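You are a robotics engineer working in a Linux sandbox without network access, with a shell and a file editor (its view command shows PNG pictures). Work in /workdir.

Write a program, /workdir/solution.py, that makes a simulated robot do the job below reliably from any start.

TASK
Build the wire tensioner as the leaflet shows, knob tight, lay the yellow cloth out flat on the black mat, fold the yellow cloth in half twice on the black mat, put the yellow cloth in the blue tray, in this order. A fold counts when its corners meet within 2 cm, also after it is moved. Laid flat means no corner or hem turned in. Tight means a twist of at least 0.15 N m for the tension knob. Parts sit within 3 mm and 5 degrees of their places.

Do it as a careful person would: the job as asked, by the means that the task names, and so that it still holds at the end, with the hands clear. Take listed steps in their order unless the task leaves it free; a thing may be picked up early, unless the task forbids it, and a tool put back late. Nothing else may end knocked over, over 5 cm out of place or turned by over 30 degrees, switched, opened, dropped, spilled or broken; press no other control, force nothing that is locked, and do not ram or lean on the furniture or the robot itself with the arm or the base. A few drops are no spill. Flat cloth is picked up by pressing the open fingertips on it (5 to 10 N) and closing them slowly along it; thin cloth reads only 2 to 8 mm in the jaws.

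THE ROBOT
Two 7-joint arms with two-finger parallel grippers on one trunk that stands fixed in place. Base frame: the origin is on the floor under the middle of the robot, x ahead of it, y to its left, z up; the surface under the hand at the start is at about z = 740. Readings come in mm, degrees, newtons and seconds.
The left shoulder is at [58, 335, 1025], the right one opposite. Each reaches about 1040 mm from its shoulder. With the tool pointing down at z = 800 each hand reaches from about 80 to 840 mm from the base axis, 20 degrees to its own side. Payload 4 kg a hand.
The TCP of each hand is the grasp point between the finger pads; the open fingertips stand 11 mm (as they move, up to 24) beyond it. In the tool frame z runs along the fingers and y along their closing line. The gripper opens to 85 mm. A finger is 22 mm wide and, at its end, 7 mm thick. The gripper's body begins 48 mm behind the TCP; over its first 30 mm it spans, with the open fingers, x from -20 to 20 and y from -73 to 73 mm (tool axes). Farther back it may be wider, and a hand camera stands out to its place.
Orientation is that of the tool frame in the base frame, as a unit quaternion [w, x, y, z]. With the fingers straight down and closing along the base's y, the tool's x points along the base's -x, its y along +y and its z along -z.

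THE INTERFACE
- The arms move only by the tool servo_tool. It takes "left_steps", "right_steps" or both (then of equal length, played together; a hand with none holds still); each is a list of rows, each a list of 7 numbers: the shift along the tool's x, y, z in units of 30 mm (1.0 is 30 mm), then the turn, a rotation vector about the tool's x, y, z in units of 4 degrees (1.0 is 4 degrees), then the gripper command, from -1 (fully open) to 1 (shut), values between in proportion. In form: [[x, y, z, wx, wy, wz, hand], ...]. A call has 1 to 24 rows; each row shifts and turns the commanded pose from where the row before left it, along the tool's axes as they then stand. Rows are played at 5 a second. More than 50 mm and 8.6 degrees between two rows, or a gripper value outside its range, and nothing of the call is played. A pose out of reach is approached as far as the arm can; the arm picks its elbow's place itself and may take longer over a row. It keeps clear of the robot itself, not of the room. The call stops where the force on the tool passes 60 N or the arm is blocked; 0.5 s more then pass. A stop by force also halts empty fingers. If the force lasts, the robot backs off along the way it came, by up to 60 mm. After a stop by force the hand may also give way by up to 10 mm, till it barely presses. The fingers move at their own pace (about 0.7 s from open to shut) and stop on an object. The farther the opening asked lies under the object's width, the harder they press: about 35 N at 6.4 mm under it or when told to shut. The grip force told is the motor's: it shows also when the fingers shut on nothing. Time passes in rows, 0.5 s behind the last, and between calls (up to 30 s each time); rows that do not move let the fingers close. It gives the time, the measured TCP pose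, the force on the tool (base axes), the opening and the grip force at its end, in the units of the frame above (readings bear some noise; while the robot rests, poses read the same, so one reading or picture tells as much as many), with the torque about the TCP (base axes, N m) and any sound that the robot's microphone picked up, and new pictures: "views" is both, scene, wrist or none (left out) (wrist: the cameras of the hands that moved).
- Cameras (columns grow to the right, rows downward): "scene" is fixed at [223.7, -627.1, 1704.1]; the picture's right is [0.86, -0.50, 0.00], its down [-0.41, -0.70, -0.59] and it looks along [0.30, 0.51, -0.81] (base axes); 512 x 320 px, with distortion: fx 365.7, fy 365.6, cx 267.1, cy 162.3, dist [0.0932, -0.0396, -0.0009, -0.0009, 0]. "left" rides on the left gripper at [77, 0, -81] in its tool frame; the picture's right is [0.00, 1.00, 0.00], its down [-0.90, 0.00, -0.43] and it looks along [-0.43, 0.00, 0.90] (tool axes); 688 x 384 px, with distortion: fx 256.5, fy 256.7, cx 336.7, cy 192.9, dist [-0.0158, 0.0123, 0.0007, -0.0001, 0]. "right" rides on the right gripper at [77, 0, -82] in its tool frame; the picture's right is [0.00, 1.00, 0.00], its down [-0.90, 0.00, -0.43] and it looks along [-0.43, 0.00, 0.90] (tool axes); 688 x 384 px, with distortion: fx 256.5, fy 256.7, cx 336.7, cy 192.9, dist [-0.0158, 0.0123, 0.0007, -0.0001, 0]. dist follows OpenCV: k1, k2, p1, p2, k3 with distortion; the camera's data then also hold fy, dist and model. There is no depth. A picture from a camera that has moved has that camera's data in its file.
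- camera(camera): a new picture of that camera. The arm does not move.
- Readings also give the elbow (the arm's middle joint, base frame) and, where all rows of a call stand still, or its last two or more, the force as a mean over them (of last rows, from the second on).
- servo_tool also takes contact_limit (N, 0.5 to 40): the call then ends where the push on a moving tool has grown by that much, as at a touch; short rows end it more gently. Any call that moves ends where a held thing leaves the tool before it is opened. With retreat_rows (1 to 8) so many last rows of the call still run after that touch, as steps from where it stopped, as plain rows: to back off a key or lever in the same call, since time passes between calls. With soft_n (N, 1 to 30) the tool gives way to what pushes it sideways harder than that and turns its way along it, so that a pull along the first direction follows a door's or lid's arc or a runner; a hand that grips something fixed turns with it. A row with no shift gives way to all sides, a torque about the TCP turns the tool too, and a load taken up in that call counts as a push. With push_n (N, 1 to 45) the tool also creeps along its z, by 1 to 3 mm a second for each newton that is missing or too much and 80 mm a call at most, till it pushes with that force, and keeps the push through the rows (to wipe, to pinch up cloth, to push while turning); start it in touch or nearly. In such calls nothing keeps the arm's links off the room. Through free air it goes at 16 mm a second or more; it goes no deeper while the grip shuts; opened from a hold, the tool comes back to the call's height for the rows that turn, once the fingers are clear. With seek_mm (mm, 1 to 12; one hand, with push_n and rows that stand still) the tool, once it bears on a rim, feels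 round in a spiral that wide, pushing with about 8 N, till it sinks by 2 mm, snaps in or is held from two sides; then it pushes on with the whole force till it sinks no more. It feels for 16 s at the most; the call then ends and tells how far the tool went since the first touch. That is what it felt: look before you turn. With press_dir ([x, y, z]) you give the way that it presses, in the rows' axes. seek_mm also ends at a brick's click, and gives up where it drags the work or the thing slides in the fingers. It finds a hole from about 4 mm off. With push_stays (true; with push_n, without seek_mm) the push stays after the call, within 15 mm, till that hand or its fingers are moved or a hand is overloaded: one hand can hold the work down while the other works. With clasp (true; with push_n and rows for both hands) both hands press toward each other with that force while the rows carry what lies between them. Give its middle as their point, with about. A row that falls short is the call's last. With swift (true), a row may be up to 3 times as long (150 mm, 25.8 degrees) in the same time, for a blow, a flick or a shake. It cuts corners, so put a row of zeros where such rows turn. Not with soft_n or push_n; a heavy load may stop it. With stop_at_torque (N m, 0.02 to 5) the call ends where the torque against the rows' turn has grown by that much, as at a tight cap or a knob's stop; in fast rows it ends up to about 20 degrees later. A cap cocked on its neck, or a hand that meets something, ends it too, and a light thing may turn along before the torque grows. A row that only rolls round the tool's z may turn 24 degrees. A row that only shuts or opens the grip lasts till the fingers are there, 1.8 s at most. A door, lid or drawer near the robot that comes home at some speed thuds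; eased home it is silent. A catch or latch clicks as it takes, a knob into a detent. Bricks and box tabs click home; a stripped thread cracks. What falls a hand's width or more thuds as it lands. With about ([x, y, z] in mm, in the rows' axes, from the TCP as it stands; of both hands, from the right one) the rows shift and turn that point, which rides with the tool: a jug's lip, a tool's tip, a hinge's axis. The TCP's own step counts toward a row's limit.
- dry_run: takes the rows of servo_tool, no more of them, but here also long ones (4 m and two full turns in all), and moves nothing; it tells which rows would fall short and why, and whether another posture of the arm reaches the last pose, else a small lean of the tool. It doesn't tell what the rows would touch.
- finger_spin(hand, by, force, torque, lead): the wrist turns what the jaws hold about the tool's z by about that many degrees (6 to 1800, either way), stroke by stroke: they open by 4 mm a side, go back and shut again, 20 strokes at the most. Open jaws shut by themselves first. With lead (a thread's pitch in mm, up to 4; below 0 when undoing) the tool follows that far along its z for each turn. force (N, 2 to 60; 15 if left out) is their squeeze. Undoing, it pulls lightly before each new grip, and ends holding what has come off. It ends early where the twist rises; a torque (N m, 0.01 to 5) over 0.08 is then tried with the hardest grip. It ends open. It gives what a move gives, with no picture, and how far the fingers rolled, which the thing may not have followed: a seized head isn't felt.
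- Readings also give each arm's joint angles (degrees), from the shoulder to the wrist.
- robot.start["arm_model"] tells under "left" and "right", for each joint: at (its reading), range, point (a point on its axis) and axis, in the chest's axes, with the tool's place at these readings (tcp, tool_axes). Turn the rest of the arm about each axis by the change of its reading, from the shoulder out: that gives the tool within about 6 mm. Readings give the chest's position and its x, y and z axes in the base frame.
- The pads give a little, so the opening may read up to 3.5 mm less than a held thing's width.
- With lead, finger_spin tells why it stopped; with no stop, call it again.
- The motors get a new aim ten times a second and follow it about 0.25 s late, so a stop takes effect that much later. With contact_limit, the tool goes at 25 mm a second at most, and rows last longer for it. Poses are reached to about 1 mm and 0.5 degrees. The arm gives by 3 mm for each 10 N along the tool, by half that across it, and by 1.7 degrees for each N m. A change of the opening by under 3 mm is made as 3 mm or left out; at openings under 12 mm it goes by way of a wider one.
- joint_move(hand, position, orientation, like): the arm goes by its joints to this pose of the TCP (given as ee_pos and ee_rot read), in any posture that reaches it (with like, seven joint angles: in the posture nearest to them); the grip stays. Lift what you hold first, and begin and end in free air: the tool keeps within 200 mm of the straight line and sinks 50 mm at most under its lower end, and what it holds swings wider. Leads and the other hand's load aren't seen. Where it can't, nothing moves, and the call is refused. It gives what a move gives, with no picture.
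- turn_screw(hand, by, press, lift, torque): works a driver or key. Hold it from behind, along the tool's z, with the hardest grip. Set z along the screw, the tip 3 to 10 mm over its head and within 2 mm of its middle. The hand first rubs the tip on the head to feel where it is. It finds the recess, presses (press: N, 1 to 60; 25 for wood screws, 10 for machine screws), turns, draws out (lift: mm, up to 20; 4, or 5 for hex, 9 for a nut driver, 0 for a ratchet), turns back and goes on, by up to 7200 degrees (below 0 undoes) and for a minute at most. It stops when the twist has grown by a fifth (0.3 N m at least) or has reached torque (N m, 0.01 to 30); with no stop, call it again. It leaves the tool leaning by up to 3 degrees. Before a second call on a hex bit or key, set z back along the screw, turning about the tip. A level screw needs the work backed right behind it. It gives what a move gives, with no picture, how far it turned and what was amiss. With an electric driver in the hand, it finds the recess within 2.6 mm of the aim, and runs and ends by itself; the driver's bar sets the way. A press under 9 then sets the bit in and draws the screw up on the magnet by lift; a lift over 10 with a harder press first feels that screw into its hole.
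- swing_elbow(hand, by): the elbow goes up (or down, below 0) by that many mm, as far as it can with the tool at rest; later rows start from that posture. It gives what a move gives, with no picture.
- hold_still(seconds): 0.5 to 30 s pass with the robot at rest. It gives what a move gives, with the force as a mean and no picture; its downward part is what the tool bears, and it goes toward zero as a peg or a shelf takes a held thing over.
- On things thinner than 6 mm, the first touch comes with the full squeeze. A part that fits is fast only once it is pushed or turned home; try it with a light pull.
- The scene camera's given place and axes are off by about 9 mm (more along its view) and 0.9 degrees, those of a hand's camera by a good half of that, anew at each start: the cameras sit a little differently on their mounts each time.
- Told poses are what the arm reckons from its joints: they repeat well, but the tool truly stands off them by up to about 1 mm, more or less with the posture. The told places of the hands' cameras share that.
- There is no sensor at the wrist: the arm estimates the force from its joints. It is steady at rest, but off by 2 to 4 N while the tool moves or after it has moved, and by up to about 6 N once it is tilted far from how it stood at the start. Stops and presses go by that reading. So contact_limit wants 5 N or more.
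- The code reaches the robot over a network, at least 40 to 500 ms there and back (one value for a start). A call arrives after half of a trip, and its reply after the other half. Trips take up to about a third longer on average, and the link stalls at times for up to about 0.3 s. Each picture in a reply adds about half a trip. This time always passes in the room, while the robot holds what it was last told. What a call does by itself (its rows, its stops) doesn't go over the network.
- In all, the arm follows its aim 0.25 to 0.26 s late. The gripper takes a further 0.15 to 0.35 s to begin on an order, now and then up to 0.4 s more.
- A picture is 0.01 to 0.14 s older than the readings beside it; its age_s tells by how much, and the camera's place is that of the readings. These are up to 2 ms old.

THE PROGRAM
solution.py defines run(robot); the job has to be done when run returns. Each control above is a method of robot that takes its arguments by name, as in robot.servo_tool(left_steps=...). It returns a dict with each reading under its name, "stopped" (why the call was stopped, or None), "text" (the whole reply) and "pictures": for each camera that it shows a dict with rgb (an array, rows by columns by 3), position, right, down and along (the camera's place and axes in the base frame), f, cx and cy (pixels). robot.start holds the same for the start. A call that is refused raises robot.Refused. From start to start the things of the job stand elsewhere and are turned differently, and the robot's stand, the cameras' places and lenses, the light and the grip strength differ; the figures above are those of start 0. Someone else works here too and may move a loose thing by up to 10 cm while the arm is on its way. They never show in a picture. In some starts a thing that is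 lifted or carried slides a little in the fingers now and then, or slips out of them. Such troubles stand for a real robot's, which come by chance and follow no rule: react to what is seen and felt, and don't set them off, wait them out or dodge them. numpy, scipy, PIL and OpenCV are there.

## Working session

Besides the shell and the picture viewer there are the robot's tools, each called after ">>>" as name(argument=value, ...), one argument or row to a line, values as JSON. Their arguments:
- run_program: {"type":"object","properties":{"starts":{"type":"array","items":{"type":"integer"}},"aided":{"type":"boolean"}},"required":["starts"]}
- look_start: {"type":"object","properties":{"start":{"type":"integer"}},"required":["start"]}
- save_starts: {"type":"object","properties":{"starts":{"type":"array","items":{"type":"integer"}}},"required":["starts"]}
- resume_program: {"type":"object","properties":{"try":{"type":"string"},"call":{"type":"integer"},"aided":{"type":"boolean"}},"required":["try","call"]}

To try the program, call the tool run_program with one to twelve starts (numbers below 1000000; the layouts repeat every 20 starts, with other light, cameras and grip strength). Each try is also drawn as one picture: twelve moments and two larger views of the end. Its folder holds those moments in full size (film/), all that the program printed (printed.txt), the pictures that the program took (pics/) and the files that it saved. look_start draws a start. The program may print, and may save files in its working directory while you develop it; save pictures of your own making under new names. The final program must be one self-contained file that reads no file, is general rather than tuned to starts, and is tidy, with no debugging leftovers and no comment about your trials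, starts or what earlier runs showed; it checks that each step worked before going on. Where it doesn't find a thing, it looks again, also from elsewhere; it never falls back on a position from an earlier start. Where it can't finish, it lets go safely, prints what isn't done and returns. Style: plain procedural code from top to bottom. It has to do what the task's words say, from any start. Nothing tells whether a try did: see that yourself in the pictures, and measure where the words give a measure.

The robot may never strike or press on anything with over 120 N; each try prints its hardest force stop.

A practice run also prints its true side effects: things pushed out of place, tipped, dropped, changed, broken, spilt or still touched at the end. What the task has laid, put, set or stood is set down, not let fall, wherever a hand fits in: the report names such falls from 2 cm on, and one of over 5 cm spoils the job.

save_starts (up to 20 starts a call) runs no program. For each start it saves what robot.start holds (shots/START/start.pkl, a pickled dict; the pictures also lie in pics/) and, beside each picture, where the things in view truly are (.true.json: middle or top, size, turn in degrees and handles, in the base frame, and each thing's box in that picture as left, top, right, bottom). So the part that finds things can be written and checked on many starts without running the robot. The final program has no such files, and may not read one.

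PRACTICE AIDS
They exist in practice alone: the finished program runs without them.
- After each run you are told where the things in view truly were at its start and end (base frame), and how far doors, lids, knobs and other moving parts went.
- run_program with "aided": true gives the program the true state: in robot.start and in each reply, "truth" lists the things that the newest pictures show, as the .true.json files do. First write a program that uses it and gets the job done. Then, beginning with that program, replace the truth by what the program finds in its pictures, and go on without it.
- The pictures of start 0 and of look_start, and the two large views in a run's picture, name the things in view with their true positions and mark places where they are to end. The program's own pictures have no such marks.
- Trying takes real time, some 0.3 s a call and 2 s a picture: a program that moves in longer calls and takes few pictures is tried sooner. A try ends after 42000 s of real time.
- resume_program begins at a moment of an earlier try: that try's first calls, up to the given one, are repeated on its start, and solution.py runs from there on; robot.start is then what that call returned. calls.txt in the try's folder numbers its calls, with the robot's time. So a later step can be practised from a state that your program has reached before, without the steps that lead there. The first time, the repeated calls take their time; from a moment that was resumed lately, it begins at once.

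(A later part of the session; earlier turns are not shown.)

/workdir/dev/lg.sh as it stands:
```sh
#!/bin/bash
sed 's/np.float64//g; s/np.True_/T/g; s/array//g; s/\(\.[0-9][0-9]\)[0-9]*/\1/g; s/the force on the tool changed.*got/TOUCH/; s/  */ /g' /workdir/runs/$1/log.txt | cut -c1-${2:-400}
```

>>> resume_program(
  try="076_start70",
  call=330,
  aided=true,
)

```text
start 70: the program ran to its end; ended at 730 s after 85 calls; force stops 0; side effects: none; picture: runs/078_start70/film.png
truly, at the start (base frame, mm): tensioner foot middle [468.0, -150.0, 793.0], turned -10.0 degrees; pressure disc middle [525.0, -419.0, 744.0], turned -177.0 degrees; felt pad middle [356.0, -339.0, 745.0], turned 144.0 degrees; felt pad middle [588.0, -216.0, 745.0], turned 177.0 degrees; pressure disc middle [494.0, -319.0, 744.0], turned 139.0 degrees; buffer sleeve middle [736.0, -186.0, 751.0], turned -16.0 degrees; thrust collar middle [748.0, -394.0, 744.0], turned -44.0 degrees; tension knob middle [676.0, -169.0, 748.0], turned -130.0 degrees; yellow cloth middle [824.0, 419.0, 760.0], its own corners [[891.0, 464.0, 781.0], [793.0, 523.0, 745.0], [732.0, 382.0, 776.0], [835.0, 326.0, 745.0]], 24% lying open; black mat top [545.0, 100.0, 742.0], turned -90.0 degrees; tray top [477.0, 448.0, 744.0], turned -89.0 degrees; blue tray middle [477.0, 448.0, 752.0], turned -89.0 degrees
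truly, at the end (base frame, mm): tensioner foot middle [468.0, -149.0, 793.0], turned -11.0 degrees; pressure disc middle [468.0, -149.0, 795.0], turned -158.0 degrees; felt pad middle [468.0, -149.0, 786.0], turned 153.0 degrees; felt pad middle [468.0, -148.0, 776.0], turned 176.0 degrees; pressure disc middle [468.0, -148.0, 767.0], turned 151.0 degrees; buffer sleeve middle [468.0, -150.0, 810.0], turned -15.0 degrees; thrust collar middle [468.0, -150.0, 826.0], turned -34.0 degrees; tension knob middle [468.0, -150.0, 838.0], turned -163.0 degrees; yellow cloth middle [513.0, 117.0, 744.0], its own corners [[689.0, 274.0, 743.0], [680.0, -21.0, 747.0], [349.0, -34.0, 743.0], [350.0, 263.0, 747.0]], 100% lying open; black mat top [545.0, 100.0, 742.0], turned -90.0 degrees; blue tray middle [477.0, 448.0, 752.0], turned -89.0 degrees
```

```bash
cd /workdir/dev; ./lg.sh 078_start70 130
```

```text
[599|2|s0] V make_ear(3); cure(); make_ear(1); cure()
[615|20|s2] edge 0.0
[615|21|s3] False
[620|33|s3] made [[688, 275, 743], [670, -7, 743], [348, -34, 743], [373, 242, 743]] 1.0 767.0 [30.0, 84.8]
[627|41|s7] corner 1 own 1 missing 12.3 in 12 z 0
[631|44|s8] corner 3 own 3 missing 0.7 in -2 z 4
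[648|65|s9] nip 0.0
[659|84|s9] edge 2.0
[673|107|s10] nip 1.2
[683|121|s12] VIEW [[689, 274, 743], [681, -24, 747], [349, -34, 743], [350, 263, 747]] 1.0 754.0 [85.2, 85.2]
[683|121|s12] flat? [ 4.6 2.7 -0.9 4.1] True 11.4 0.98 [(2.3), (5.0), (3.0), (0.5)]
[686|123|s14] corner 1 own 1 missing 5.0 in -1 z 4
[690|125|s15] corner 3 own 3 missing 0.7 in -1 z 4
[704|140|s18] edge 1.6
[704|140|s19] True
[709|149|s19] made [[689, 274, 743], [653, 3, 746], [349, -34, 743], [350, 263, 747]] 0.99 767.0 [85.2, 29.6]
[716|156|s23] corner 1 own 1 missing 4.5 in -1 z 4
[719|158|s24] corner 3 own 3 missing 0.7 in -1 z 4
[722|161|s27] VIEW [[689, 274, 743], [680, -21, 747], [349, -34, 743], [350, 263, 747]] 1.0 754.0 [85.2, 85.2]
[722|161|s27] flat? [ 7.2 4.8 -1.4 3.9] True 11.3 0.98 [(2.4), (3.5), (3.1), (0.8)]
[725|164|s29] corner 1 own 1 missing 4.9 in -1 z 4
[729|166|s30] corner 3 own 3 missing 0.7 in -2 z 4
```

```bash
cd /workdir/dev; ls; wc -l p*.py; cat p1_core.py
```

```text
c1.py
c10.py
c11.py
c12.py
c13.py
c14.py
c15.py
c16.py
c17.py
c18.py
c19.py
c2.py
c20.py
c21.py
c22.py
c23.py
c24.py
c25.py
c26.py
c27.py
c28.py
c29.py
c3.py
c30.py
c31.py
c32.py
c33.py
c34.py
c35.py
c36.py
c37.py
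c4.py
c5.py
c6.py
c7.py
c8.py
c9.py
cl.py
cr.py
cu.py
cz.py
dbg.py
e1.py
e2.py
e3.py
e4.py
e5.py
e6.py
e7.py
e8.py
e9.py
ear.py
ed.py
endpics.py
er.py
f2pics.py
first.py
full.py
go.sh
grip.py
ih.py
last.sh
layouts.pkl
lg.sh
lib0.py
mk.sh
mont.py
mv.py
oc.py
off.py
old
outl.pkl
p1_core.py
p2_survey.py
p3_parts.py
p4_tensioner.py
p5_cloth.py
p6_handling.py
p7_fold.py
p8_job.py
pk.py
rep.py
room.py
sh.py
sm.py
st.py
state.py
stk.py
strip.py
t1.py
t_cloth.py
t_parts.py
tr.py
trays.py
v.py
vw.py
vw2.py
zc.py
zk.py
zs.py
   388 p1_core.py
   156 p2_survey.py
   153 p3_parts.py
   372 p4_tensioner.py
   145 p5_cloth.py
   541 p6_handling.py
   297 p7_fold.py
    91 p8_job.py
    18 pk.py
  2161 total
"""Build the wire tensioner, lay the cloth out flat, fold it twice and put it in the tray.

Lengths are in mm, angles in degrees and forces in newtons, all in the base frame.
A pose is [x, y, z, yaw, lean about x, lean about y]; all angles zero is fingers straight down.
"""
import cv2
import numpy as np
from scipy import ndimage
from scipy.optimize import least_squares
from scipy.spatial.transform import Rotation

HANDS = ("left", "right")
SIDE = {"left": 1, "right": -1}
DOWN = np.diag([-1.0, 1.0, -1.0])
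CAMERA_OFFSET = 77.0
SHOULDER = {hand: np.array([58.0, 335.0 * SIDE[hand], 1025.0]) for hand in HANDS}
WRIST_BEHIND_TCP, WRIST_REACH = 310.0, 728.0

bot = None
arm = {hand: {"pose": np.zeros(6), "grip": -1.0, "mount": np.zeros(6)} for hand in HANDS}
world = {"table": 740.0, "mat_z": 742.0, "wood": np.array([130.0, 90.0, 55.0]), "parts": [], "foot": None,
         "rims": np.zeros((0, 2)), "last held": []}


class Trouble(Exception):
    """A step that could not be done."""


# ---------------------------------------------------------------- geometry

def unit(v):
    v = np.asarray(v, float)
    return v / max(np.linalg.norm(v), 1e-9)


def heading(angle):
    return np.array([np.cos(np.radians(angle)), np.sin(np.radians(angle))])


def bearing(v):
    return float(np.degrees(np.arctan2(v[1], v[0])))


def wrap(angle, period=360.0):
    return (angle + period / 2) % period - period / 2


def distance(a, b):
    return float(np.linalg.norm(np.asarray(a, float)[:2] - np.asarray(b, float)[:2]))


def pose_at(xy, z, yaw, lean=(0.0, 0.0)):
    return np.array([xy[0], xy[1], z, yaw, lean[0], lean[1]], float)


def lean_toward(direction, angle):
    """The lean that swings the fingertips toward a level direction."""
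    d = unit(direction[:2])
    return angle * np.array([d[1], -d[0]])


def axes_of(pose):
    lean = Rotation.from_rotvec([pose[4], pose[5], 0.0], degrees=True)
    return (lean * Rotation.from_euler("z", pose[3], degrees=True)).as_matrix() @ DOWN


def pose_from(position, axes, near_yaw):
    lean = lean_toward(axes[:, 2], np.degrees(np.arccos(np.clip(-axes[2, 2], -1, 1))))
    upright = Rotation.from_rotvec([*-lean, 0.0], degrees=True).as_matrix() @ axes
    return pose_at(position, position[2], near_yaw + wrap(bearing(-upright[:, 0]) - near_yaw), lean)


def tip_reach(gap):
    """How far the fingertips stand beyond the TCP at this opening."""
    return float(np.interp(gap, [0, 17, 25, 34, 42, 55, 68, 85], [24.3, 24.5, 24.2, 23.3, 22.5, 20.1, 17, 11]))


def grip_for(gap):
    return float(np.clip(1 - gap / 42.5, -1, 1))


def middle_yaw(hand, xy):
    """The yaw in the middle of the wrist's range at this place."""
    return bearing(xy[:2] - SHOULDER[hand][:2]) + 165 * SIDE[hand]


def wrist_yaws(hand, xy, yaw, period=180.0):
    """The yaws, a period apart, that the wrist reaches at this place; the nearest to its present one first."""
    middle = middle_yaw(hand, xy)
    options = np.arange(middle - 150 + (yaw - middle + 150) % period, middle + 150, period)
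    return sorted(options, key=lambda option: abs(option - arm[hand]["pose"][3]))


def reaches(hand, pose):
    return np.linalg.norm(pose[:3] - WRIST_BEHIND_TCP * axes_of(pose)[:, 2] - SHOULDER[hand]) < WRIST_REACH


def tip_pose(hand, xy, height, yaw, level=False, lean=(0.0, 0.0)):
    """The pose that holds the shut fingertips this high over the mat, pointing down or as little outward as the reach asks.

    If level, the tool leans only about its closing line, so that both fingertips stay equally high."""
    outward = xy[:2] - SHOULDER[hand][:2]
    if level:
        outward = heading(yaw) * np.copysign(1, heading(yaw) @ outward)
    for angle in range(0, 26 if level else 56, 2):
        pose = pose_at(xy, world["mat_z"] + height + 0.18 * angle + 0.14 * np.hypot(*lean), yaw, lean_toward(outward, angle) + lean)
        pose[:3] -= tip_reach(0) * axes_of(pose)[:, 2]
        if reaches(hand, pose):
            break
    return pose


# ---------------------------------------------------------------- motion

def note(reply):
    """Keep the readings of a reply."""
    for hand in HANDS:
        if hand + "_ee_pos" in reply:
            state, position = arm[hand], reply[hand + "_ee_pos"]
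            state["joints"] = np.array(reply[hand + "_joint angles"], float)
            wound = middle_yaw(hand, position) - SIDE[hand] * state["joints"][6]
            w, x, y, z = reply[hand + "_ee_rot"]
            state["pose"] = pose_from(position, Rotation.from_quat([x, y, z, w]).as_matrix(), wound)
            state["elbow"] = np.array(reply[hand + "_elbow"], float)
            state["gap"] = reply[hand + "_finger_gap"]
            state["squeeze"] = reply[hand + "_gripper_force"]
            state["force"] = np.array(reply.get(hand + "_mean force", reply[hand + "_force"]), float)
            state["torque"] = np.array(reply[hand + "_ft_torque"], float)
    return reply


def row_between(a, b, grip):
    axes = axes_of(a)
    turn = Rotation.from_matrix(axes.T @ axes_of(b)).as_rotvec(degrees=True)
    return [float(v) for v in (*(axes.T @ (b[:3] - a[:3]) / 30), *(turn / 4), grip)]


def plan(paths, step):
    """Cut the hands' paths (equally many poses each) into equally many short steps."""
    tracks = {hand: [arm[hand]["pose"]] for hand in paths}
    for goals in zip(*paths.values()):
        moves = [np.asarray(goal, float) - tracks[hand][-1] for hand, goal in zip(paths, goals)]
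        count = max(max(np.linalg.norm(m[:3]) / step, (abs(m[3]) + np.hypot(m[4], m[5])) / 8.3) for m in moves)
        count = max(1, int(np.ceil(count)))
        for hand, m in zip(paths, moves):
            start = tracks[hand][-1]
            tracks[hand] += [start + m * (k + 1) / count for k in range(count)]
    return tracks


def follow(paths, step=40.0, **options):
    """Move the hands along their paths together. Returns why the motion stopped, or None."""
    tracks = plan(paths, step)
    count = len(next(iter(tracks.values()))) - 1
    for first in range(0, count, 24):
        last = min(first + 24, count)
        steps = {}
        for hand, track in tracks.items():
            steps[hand + "_steps"] = [row_between(track[k], track[k + 1], arm[hand]["grip"]) for k in range(first, last)]
        reply = note(bot.servo_tool(**steps, **options))
        if reply["stopped"]:
            return reply["stopped"]
        if last < count and any(miss(hand, track[last]) > 25 for hand, track in tracks.items()):
            return "fell short"
    return None


def miss(hand, pose):
    """How far the hand is from a pose, a degree counted as a millimetre."""
    return float(np.linalg.norm(arm[hand]["pose"] - pose))


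def move(paths, step=40.0, within=4.0):
    """Move the hands through free air and make sure that they arrive. Returns whether they did."""
    ends = {hand: path[-1:] for hand, path in paths.items()}
    stopped = follow(paths, step)
    for _ in range(3):
        if stopped or all(miss(hand, ends[hand][0]) <= within for hand in paths):
            break
        stopped = follow(ends, step)
    return all(miss(hand, ends[hand][0]) <= max(within, 2.0) for hand in paths)


def go(hand, *path, **options):
    return move({hand: path}, **options)


def lower(hand, pose, step, limit):
    """Move toward a pose till the hand bears on something, going on after stops that were no touch. Returns whether it does."""
    for _ in range(4):
        before = arm[hand]["pose"].copy()
        if not follow({hand: [pose]}, step, contact_limit=limit):
            return False
        if miss(hand, before) < 2.5 or miss(hand, pose) < 5:
            break
    return True


def at_height(hand, z):
    pose = arm[hand]["pose"].copy()
    pose[2] = z
    return pose


def travel(hand, pose, height, **options):
    """Rise to at least this height, cross over and come down to the pose."""
    path = [at_height(hand, height)] if arm[hand]["pose"][2] < height - 3 else []
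    if pose[2] < height:
        path.append(pose_at(pose, height, pose[3], pose[4:]))
    return go(hand, *path, pose, **options)


def cross_over(poses, height, **options):
    """The same for several hands at once."""
    paths = {}
    for hand, pose in poses.items():
        paths[hand] = [at_height(hand, max(height, arm[hand]["pose"][2])), pose_at(pose, max(height, pose[2]), pose[3], pose[4:]), pose]
    return move(paths, **options)


def set_jaws(gaps, rows=1, **options):
    """Bring the jaws to these openings, evenly over so many rows."""
    steps = {}
    for hand, gap in gaps.items():
        grips = np.linspace(arm[hand]["grip"], grip_for(gap), rows + 1)[1:]
        steps[hand + "_steps"] = [[0.0] * 6 + [float(g)] for g in grips]
        arm[hand]["grip"] = grip_for(gap)
    return note(bot.servo_tool(**steps, **options))


def hold(hand, rows, **options):
    """Rows that stand still, for the options that press or feel."""
    return note(bot.servo_tool(**{hand + "_steps": [[0.0] * 6 + [arm[hand]["grip"]]] * rows}, **options))


def roll(hand, angle, step, **options):
    """Turn the hand about its own axis, clockwise as seen from behind it. Returns why it stopped, or None."""
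    count = int(np.ceil(abs(angle) / step))
    rows = [[0.0] * 5 + [float(angle / count / 4), arm[hand]["grip"]]] * count
    return note(bot.servo_tool(**{hand + "_steps": rows}, **options))["stopped"]


def rest(seconds=0.5):
    return note(bot.hold_still(seconds=seconds))


def park_pose(hand):
    return pose_at([380, 430 * SIDE[hand]], 1060, 90 * SIDE[hand])


def reset_posture(hand):
    """Bring the arm by its joints to its parking pose, elbow up and wrist well inside its range.

    Where it finds no way, the hand first goes in line with the forearm, from where the wrist can bend to either side."""
    pose = park_pose(hand)
    x, y, z, w = Rotation.from_matrix(axes_of(pose)).as_quat()
    for _ in range(3):
        try:
            note(bot.joint_move(hand=hand, position=[float(v) for v in pose[:3]], orientation=[w, x, y, z],
                                like=[-35, 12, -25, 98, 5, 72, 85]))
            return
        except bot.Refused:
            here = arm[hand]["pose"]
            wrist = here[:3] - WRIST_BEHIND_TCP * axes_of(here)[:, 2]
            forearm = unit(wrist - arm[hand]["elbow"])
            straight = pose_at(wrist, wrist[2], here[3], lean_toward(forearm, min(np.degrees(np.arccos(-forearm[2])), 85)))
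            straight[:3] += WRIST_BEHIND_TCP * axes_of(straight)[:, 2]
            go(hand, straight, step=48, within=15)
            log("straight", arm[hand]["joints"], arm[hand]["pose"])


def contorted(hand):
    """Whether the wrist or the elbow has swung over to its other side."""
    joints = arm[hand]["joints"]
    return joints[5] < 20 or abs(joints[4]) > 80 or abs(joints[2]) > 100


def park(hand):
    if not travel(hand, park_pose(hand), 960, step=48, within=15) or contorted(hand):
        log("posture", hand, arm[hand]["joints"], arm[hand]["pose"])
        reset_posture(hand)


def feel_surface(hand, xy):
    """The height of the bare surface here, by a touch with the shut fingers."""
    yaw = arm[hand]["pose"][3]
    arm[hand]["grip"] = 1.0
    travel(hand, pose_at(xy, world["table"] + 45, yaw), 900)
    if not follow({hand: [pose_at(xy, world["table"] + 5, yaw)]}, 2.5, contact_limit=7):
        raise Trouble("no surface under the hand")
    return arm[hand]["pose"][2] - tip_reach(0)


# ---------------------------------------------------------------- cameras

def shoot(hand):
    """A picture from a hand's camera, with the pose and opening that the hand had."""
    picture = dict(bot.camera(camera=hand)["pictures"][hand], hand=hand, gap=arm[hand]["gap"])
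    offset, turn = arm[hand]["camera"]
    axes = np.column_stack([picture["right"], picture["down"], picture["along"]]) @ turn.T
    picture["pose"] = pose_from(picture["position"] - axes @ offset, axes, arm[hand]["pose"][3])
    return picture


def note_cameras(reply):
    """Keep where each camera is meant to sit in its tool's frame."""
    for hand in HANDS:
        picture, pose = reply["pictures"][hand], arm[hand]["pose"]
        seen_axes = np.column_stack([picture["right"], picture["down"], picture["along"]])
        arm[hand]["camera"] = (axes_of(pose).T @ (picture["position"] - pose[:3]), axes_of(pose).T @ seen_axes)


def camera_frame(picture, mount=None):
    """The camera's place and its axes (as columns), corrected for how it sits on its mount."""
    mount = arm[picture["hand"]]["mount"] if mount is None else mount
    axes = np.column_stack([picture["right"], picture["down"], picture["along"]])
    return picture["position"] + axes @ mount[:3], axes @ Rotation.from_rotvec(mount[3:], degrees=True).as_matrix()


def project(picture, points, mount=None):
    place, axes = camera_frame(picture, mount)
    seen = (np.asarray(points, float) - place) @ axes
    depth = np.maximum(seen[..., 2], 1.0)
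    x, y = np.clip(seen[..., 0] / depth, -2, 2), np.clip(seen[..., 1] / depth, -2, 2)
    k1, k2, p1, p2, k3 = picture["dist"]
    r2 = x * x + y * y
    scale = 1 + r2 * (k1 + r2 * (k2 + r2 * k3))
    u = x * scale + 2 * p1 * x * y + p2 * (r2 + 2 * x * x)
    v = y * scale + p1 * (r2 + 2 * y * y) + 2 * p2 * x * y
    return np.stack([picture["f"] * u + picture["cx"], picture["fy"] * v + picture["cy"]], -1)


def rays(picture, pixels, mount=None):
    """The camera's place and the directions in which it sees these pixels."""
    place, axes = camera_frame(picture, mount)
    lens = np.array([[picture["f"], 0, picture["cx"]], [0, picture["fy"], picture["cy"]], [0, 0, 1]])
    flat = cv2.undistortPoints(np.asarray(pixels, float).reshape(-1, 1, 2), lens, np.asarray(picture["dist"], float))
    return place, np.column_stack([flat.reshape(-1, 2), np.ones(len(flat))]) @ axes.T


def on_level(picture, pixels, z, mount=None):
    place, directions = rays(picture, pixels, mount)
    return place + directions * ((z - place[2]) / directions[:, 2])[:, None]


def with_z(points, z):
    points = np.asarray(points, float)
    return np.concatenate([points[..., :2], np.full(points.shape[:-1] + (1,), float(z))], -1)


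def sample(image, pixels):
    pixels = np.asarray(pixels, np.float32)
    grid = pixels.reshape(-1, pixels.shape[-2], 2)
    values = cv2.remap(image, grid[..., 0], grid[..., 1], cv2.INTER_LINEAR)
    return values.reshape(pixels.shape[:-1] + image.shape[2:])


def clear_of_fingers(picture):
    """1 where the hand's own fingers do not hide the picture."""
    height, width = picture["rgb"].shape[:2]
    mask = np.ones((height, width), np.float32)
    half = picture["gap"] / 2
    for side in (-1, 1):
        outline = [(half * 1.85 - 24, 196 + half * 0.6), (half * 2.15 + 42, 196 + half * 0.6),
                   (half * 3.3 + 70, 255 + half * 1.1), (half * 3.0 + 240, 345 + half * 0.4),
                   (half * 3.0 + 240, height), (half * 1.85 - 24, height)]
        cv2.fillPoly(mask, [np.int32([(picture["cx"] + side * u, v) for u, v in outline])], 0)
    mask[-32:, 200:-200] = 0
    mask[[0, -1]] = 0
    mask[:, [0, -1]] = 0
    return mask


def top_view(picture, centre, half, z, scale=1.0):
    """The level z seen from straight above: rows run along x, columns along y, scale mm apart.

    Returns the colours, where they are valid, and the place of the first pixel."""
    offsets = np.arange(-half, half + scale / 2, scale)
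    grid = np.stack(np.meshgrid(centre[0] + offsets, centre[1] + offsets, indexing="ij"), -1)
    pixels = project(picture, with_z(grid, z))
    return sample(picture["rgb"].astype(np.float32), pixels), sample(clear_of_fingers(picture), pixels) > 0.99, grid[0, 0]


def viewing_pose(xy, height, yaw, back=0.0):
    """The pose that holds the camera this high straight over a place, the tool tipped back by so much."""
    pose = pose_at(xy, height, yaw, lean_toward(heading(yaw), -back))
    pose[:3] -= axes_of(pose) @ [CAMERA_OFFSET, 0, -81]
    return pose
```

```bash
cd /workdir/dev; cat p2*.py p3*.py
```

```text
# ---------------------------------------------------------------- the mat and the cameras' mounts

def lab_of(rgb):
    return cv2.cvtColor(np.ascontiguousarray(rgb, np.float32) / 255, cv2.COLOR_RGB2Lab)


def blur(image, sigma):
    return cv2.GaussianBlur(np.asarray(image, np.float32), (0, 0), sigma)


def disc_kernel(radius):
    return cv2.getStructuringElement(cv2.MORPH_ELLIPSE, (2 * radius + 1, 2 * radius + 1))


def opened(mask, radius):
    return cv2.morphologyEx(mask.astype(np.uint8), cv2.MORPH_OPEN, disc_kernel(radius)) > 0


def closed(mask, radius):
    return cv2.morphologyEx(mask.astype(np.uint8), cv2.MORPH_CLOSE, disc_kernel(radius)) > 0


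def largest(mask):
    labels, count = ndimage.label(mask)
    return labels == 1 + np.argmax(np.bincount(labels.ravel())[1:]) if count else mask


def rectangle_of(mask, origin, scale):
    """The smallest rectangle round a mask of a top view: middle, sides, and the bearing of its first side (within 45)."""
    middle, sides, angle = cv2.minAreaRect(np.argwhere(mask).astype(np.float32))
    turned = wrap(angle, 90)
    if abs(wrap(angle - turned, 180)) > 45:
        sides = sides[::-1]
    return {"middle": origin + scale * np.array(middle), "sides": scale * (np.array(sides) + 1), "yaw": turned}


def within_rectangle(points, rectangle):
    """How deep the points lie inside a rectangle; below zero outside it."""
    offsets = np.asarray(points, float)[..., :2] - rectangle["middle"]
    along = np.stack([offsets @ heading(rectangle["yaw"]), offsets @ heading(rectangle["yaw"] + 90)], -1)
    return (rectangle["sides"] / 2 - np.abs(along)).min(-1)


def find_mat(pictures):
    """The big dark rectangle on the wooden top, or None."""
    votes = 0
    for picture in pictures:
        rgb, valid, origin = top_view(picture, (550, 0), 500, world["mat_z"], 2.0)
        rgb = blur(rgb, 1.0) + 4
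        wooden = np.log(rgb[..., 0] / rgb[..., 2]) > 0.3
        greenish = np.log(rgb[..., 1] ** 2 / (rgb[..., 0] * rgb[..., 2])) > 0.3
        dark = ~wooden & ~greenish & (rgb.max(-1) < 1.6 * rgb.min(-1)) & (rgb.mean(-1) < 135)
        votes = votes + valid * np.where(dark, 1, -1)
    labels, count = ndimage.label(opened(votes > 0, 12))
    for label in range(1, count + 1):
        region = ndimage.binary_fill_holes(labels == label)
        mat = rectangle_of(region, origin, 2.0)
        full = region.sum() * 4 / mat["sides"].prod()
        if full > 0.88 and 370 < mat["sides"].min() and mat["sides"].max() < 500 and mat["middle"][0] > 330:
            return mat
    return None


def matching_spots(pictures, mount):
    """Pixels at which two pictures show the same spot of the mat's mottling."""
    views = []
    for picture in pictures:
        arm[picture["hand"]]["mount"] = mount
        rgb, valid, origin = top_view(picture, world["mat"]["middle"], 200, world["mat_z"])
        grey = np.log(rgb.mean(-1) + 8)
        views.append((blur(grey, 1.5) - blur(grey, 6), valid))
    matches, size, reach = [], 24, 18
    for i, j in zip(*np.triu_indices(len(pictures), 1)):
        spots = []
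        for row in range(size + reach, 400 - size - reach, 22):
            for column in range(size + reach, 400 - size - reach, 22):
                near = np.s_[row - size:row + size + 1, column - size:column + size + 1]
                wide = np.s_[row - size - reach:row + size + reach + 1, column - size - reach:column + size + reach + 1]
                if not (views[i][1][near].all() and views[j][1][near].all()) or views[i][0][near].std() > 0.08:
                    continue
                fit = cv2.matchTemplate(views[j][0][wide], views[i][0][near], cv2.TM_CCOEFF_NORMED)
                a, b = np.unravel_index(fit.argmax(), fit.shape)
                if fit[a, b] > 0.7 and 0 < min(a, b) and max(a, b) < 2 * reach:
                    shift = np.array([a + vertex(fit[a - 1:a + 2, b]), b + vertex(fit[a, b - 1:b + 2])]) - reach
                    spots.append([origin + (row, column), origin + (row, column) + shift])
        if spots:
            spots = with_z(spots, world["mat_z"])
            matches.append((i, j, project(pictures[i], spots[:, 0]), project(pictures[j], spots[:, 1])))
    return matches


def vertex(three):
    """Where the parabola through three evenly spaced values peaks, from the middle one."""
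    bend = three[0] - 2 * three[1] + three[2]
    return 0.5 * (three[0] - three[2]) / bend if bend < 0 else 0.0


def fit_mount(pictures):
    """The camera's shift and turn on its mount that make all the pictures of the mat agree; and how well they do."""
    mount, spread = np.zeros(6), np.inf
    for _ in range(2):
        matches = matching_spots(pictures, mount)
        if sum(len(match[2]) for match in matches) < 30:
            return np.zeros(6), np.inf

        def errors(guess):
            apart = [on_level(pictures[i], a, world["mat_z"], guess) - on_level(pictures[j], b, world["mat_z"], guess)
                     for i, j, a, b in matches]
            return np.concatenate([np.vstack(apart)[:, :2].ravel(), guess * [0.05, 0.05, 0.05, 0.5, 0.5, 0.5]])

        fit = least_squares(errors, mount, loss="soft_l1", f_scale=0.5)
        mount, spread = fit.x, float(np.median(np.abs(fit.fun)))
    return mount, spread


def look_for_mat(hand):
    """Look down from high up, from one place after another, till the whole mat is seen."""
    pictures = []
    for x, y in ((520, -90), (520, 130), (400, -160), (620, 60)):
        go(hand, viewing_pose((x, y), 1200, 90 * SIDE[hand], 15), step=48, within=15)
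        pictures.append(shoot(hand))
        world["mat"] = find_mat(pictures) if len(pictures) > 1 else None
        if world["mat"]:
            return pictures
    raise Trouble("the black mat was not found")


def calibrate(hand):
    """Find how the hand's camera sits on its mount, from several views of the bare mat."""
    pictures = []
    for shift in (20, 60):
        for x, height, yaw in ((-85, 165, 90), (85, 165, 90), (0, 95, 90), (0, 95, 15), (0, 165, 105), (0, 130, 195)):
            go(hand, pose_at(world["mat"]["middle"] + (x, shift), world["table"] + height, yaw * SIDE[hand]))
            pictures.append(shoot(hand))
        arm[hand]["mount"], spread = fit_mount(pictures)
        log("mount", hand, arm[hand]["mount"].round(2).tolist(), spread)
        if spread < 0.6:
            return
    raise Trouble("the %s hand's camera could not be checked against the mat" % hand)


def survey():
    """Find the mat and its height, and calibrate both hand cameras on it."""
    for hand in HANDS:
        reset_posture(hand)
    pictures = look_for_mat("left")
    world["mat_z"] = feel_surface("left", world["mat"]["middle"]) + 0.3
    world["table"] = world["mat_z"] - 2
    arm["left"]["grip"] = -1.0
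    calibrate("left")
    world["mat"] = find_mat(pictures) or world["mat"]
    park("left")
    calibrate("right")
    log("mat", world["mat"], world["mat_z"])


# ---------------------------------------------------------------- seeing the tensioner's parts

PARTS = {
    "pressure disc": {"radius": 19.0, "height": 8.0, "hole": 4.5, "squeeze": 38.0},
    "felt pad": {"radius": 17.0, "height": 10.0, "hole": 4.2, "squeeze": 7.0},
    "buffer sleeve": {"radius": 11.0, "height": 22.0, "hole": 4.3, "squeeze": 5.0},
    "thrust collar": {"radius": 13.0, "height": 9.0, "hole": 4.5, "squeeze": 26.0},
    "tension knob": {"radius": 16.5, "height": 16.0, "hole": 3.8, "squeeze": 33.0},
}
LEAFLET_ORDER = ["pressure disc", "felt pad", "felt pad", "pressure disc", "buffer sleeve", "thrust collar"]
KNOB = "tension knob"
HOLE_RADIUS = 4.7
PLATE_SIDES = np.array([100.0, 80.0])
PLATE_HEIGHT, HUB_HEIGHT, STUD_HEIGHT = 12.0, 22.0, 103.0
HUB_RADIUS, STUD_RADIUS = 22.0, 3.7
PALM_ROOM = 46.0
THREAD_START, THREAD_PITCH = 6.6, 1.25


def edge_field(rgb, valid, sigma):
    """Each pixel's edge as a complex number: twice the edge's bearing, and a length near 1 for any clear edge."""
    tones = blur(np.log(rgb + 12), sigma)
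    down, across = np.gradient(tones, axis=(0, 1))
    field = ((down + 1j * across) ** 2).sum(-1)
    return field / (np.abs(field) + 0.002) * ndimage.binary_erosion(valid, iterations=2)


def ring_response(field, radius):
    """How fully a circle of this radius, round each pixel, runs along edges."""
    span = np.arange(-int(radius) - 3, int(radius) + 4)
    offset = span[:, None] + 1j * span[None, :]
    weight = np.exp(-0.5 * ((np.abs(offset) - radius) / 0.8) ** 2)
    kernel = weight / weight.sum() * np.exp(2j * np.angle(offset))
    return sum(cv2.filter2D(np.float32(part(field)), -1, np.float32(part(kernel))) for part in (np.real, np.imag))


def kind_by_colour(colour, wood):
    """The parts that can have this colour, judged against the wooden top in the same light."""
    red, green, blue = np.log((colour + 4) / (wood + 4))
    warmth, yellowness = red - green, green - blue
    if warmth > 0.3:
        return ["buffer sleeve"]
    if yellowness > 0.0 and green > -0.3:
        return ["thrust collar"]
    if green > 0.2:
        return ["felt pad", "thrust collar", "pressure disc"] if yellowness > -0.26 else ["pressure disc", "felt pad"]
    if warmth > -0.1:
        return []
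    return ["tension knob", "pressure disc"] if green > -0.3 else ["tension knob"]


def wood_colour(rgb, valid):
    warm = valid & (np.log((rgb[..., 0] + 4) / (rgb[..., 2] + 4)) > 0.4)
    if warm.sum() > 1500:
        world["wood"] = np.median(rgb[warm], axis=0)
    return world["wood"]


def is_paper(rgb):
    return rgb[..., 2] > 1.9 * world["wood"][2]


def printed(picture, xy, radius):
    """Whether what is seen at this place is a drawing on the leaflet: it has paper round it."""
    ring = project(picture, with_z(xy[:2] + radius * heading(np.arange(0, 360, 5)).T, world["table"]))
    valid = sample(clear_of_fingers(picture), ring) > 0.99
    return (is_paper(sample(picture["rgb"], ring)) & valid).sum() > 0.45 * valid.sum()


def fit_circle(picture, centre, radius, play, radius_play, normal=(0.0, 0.0, 1.0)):
    """The circle near a given one that runs best along edges in the picture: its centre, its radius and how well (0 to 1)."""
    first = unit(np.cross([0.0, 1.0, 0.0], normal))
    plane = np.array([first, np.cross(normal, first)])
    spokes = heading(np.arange(0, 360, 5)).T
    span = min(1.5 * play + radius_play + 1, radius - 0.5)
    radii = radius + np.arange(-span, 1.5 * play + radius_play + 1, 0.1)
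    pixels = project(picture, centre + (spokes @ plane)[:, None] * radii[None, :, None])
    tones = sample(np.log(picture["rgb"].astype(np.float32) + 12), pixels)
    edges = np.linalg.norm(ndimage.gaussian_filter1d(tones, 3, axis=1, order=1, mode="nearest"), axis=-1)
    edges /= edges.max(1, keepdims=True) + 0.002
    best, coarse = np.array([0.0, 0.0, radius]), 0.5
    for reach, stride in (([play, play, radius_play], coarse), ([coarse, coarse, min(coarse, radius_play)], 0.1)):
        grid = np.meshgrid(*[b + np.arange(-r, r + stride / 2, stride) for b, r in zip(best, reach)])
        tries = np.stack(grid, -1).reshape(-1, 3)
        along = tries[:, :2] @ spokes.T
        hits = along + np.sqrt(np.maximum(tries[:, 2:] ** 2 - (tries[:, :2] ** 2).sum(1)[:, None] + along ** 2, 0))
        index = np.clip(np.round((hits - radii[0]) / 0.1).astype(int), 0, len(radii) - 1)
        scores = edges[np.arange(len(spokes)), index].mean(1)
        best = tries[scores.argmax()]
    return centre + best[:2] @ plane, best[2], float(scores.max())


def surface_under(xy):
    return world["mat_z"] if within_rectangle(xy, world["mat"]) > 0 else world["table"]


def on_plate(xy):
    return world["foot"] is not None and within_rectangle(xy, world["foot"]) > 0


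def parts_in(picture, centre, half):
    """The parts that lie flat near a place in this picture, the clearest first."""
    found = []
    for kind, shape in PARTS.items():
        rgb, valid, origin = top_view(picture, centre, half, world["table"] + shape["height"])
        field = edge_field(rgb, valid, 0.8)
        rim, hole = ring_response(field, shape["radius"]), ring_response(field, HOLE_RADIUS)
        score = 0.6 * rim + 0.4 * hole
        wood = wood_colour(rgb, valid)
        for spot in np.argwhere((score > 0.62) & (hole > 0.5) & (score == ndimage.maximum_filter(score, 15))):
            face = spot + (shape["radius"] + HOLE_RADIUS) / 2 * heading(np.arange(0, 360, 15)).T
            kinds = kind_by_colour(np.median(sample(rgb, face[:, ::-1]), axis=0), wood)
            if kind in kinds and not printed(picture, origin + spot, 42):
                top = with_z(origin + spot, surface_under(origin + spot) + shape["height"])
                raised = on_level(picture, project(picture, top), top[2] + PLATE_HEIGHT)[0]
                top = raised if on_plate(raised) else top
                top, radius, _ = fit_circle(picture, top, shape["radius"], 2.0, 2.5)
                doubt = 0.15 * abs(radius - shape["radius"]) + 0.04 * kinds.index(kind)
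                found.append({"kind": kind, "top": top, "radius": radius, "score": float(score[tuple(spot)]) - doubt})
    return distinct([part for part in found if part["score"] > 0.45])


def distinct(parts):
    kept = []
    for part in sorted(parts, key=lambda part: -part["score"]):
        if all(distance(part["top"], other["top"]) > 20 for other in kept):
            kept.append(part)
    return kept


def green_in(picture, centre, half):
    """Where a top view at the height of the foot's plate is green, and the place of its first pixel."""
    rgb, valid, origin = top_view(picture, centre, half, world["table"] + PLATE_HEIGHT)
    red, green, blue = np.moveaxis(np.log((blur(rgb, 1.0) + 4) / (wood_colour(rgb, valid) + 4)), -1, 0)
    return opened(valid & (green - red > 0.37) & (2 * green - red - blue > 0.12), 2), origin


def foot_in(picture, centre, half):
    """The green plate of the tensioner's foot in this picture, or None. Its yaw is that of its long side."""
    green, origin = green_in(picture, centre, half)
    labels, count = ndimage.label(green)
    for label in range(1, count + 1):
        region = labels == label
        if not 4000 < region.sum() < 9500:
            continue
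        plate = rectangle_of(region, origin, 1.0)
        if plate["sides"][1] > plate["sides"][0]:
            plate.update(sides=plate["sides"][::-1], yaw=plate["yaw"] + 90)
        if np.abs(plate["sides"] - PLATE_SIDES).max() < 12 and not printed(picture, plate["middle"], 75):
            return plate
    return None
```

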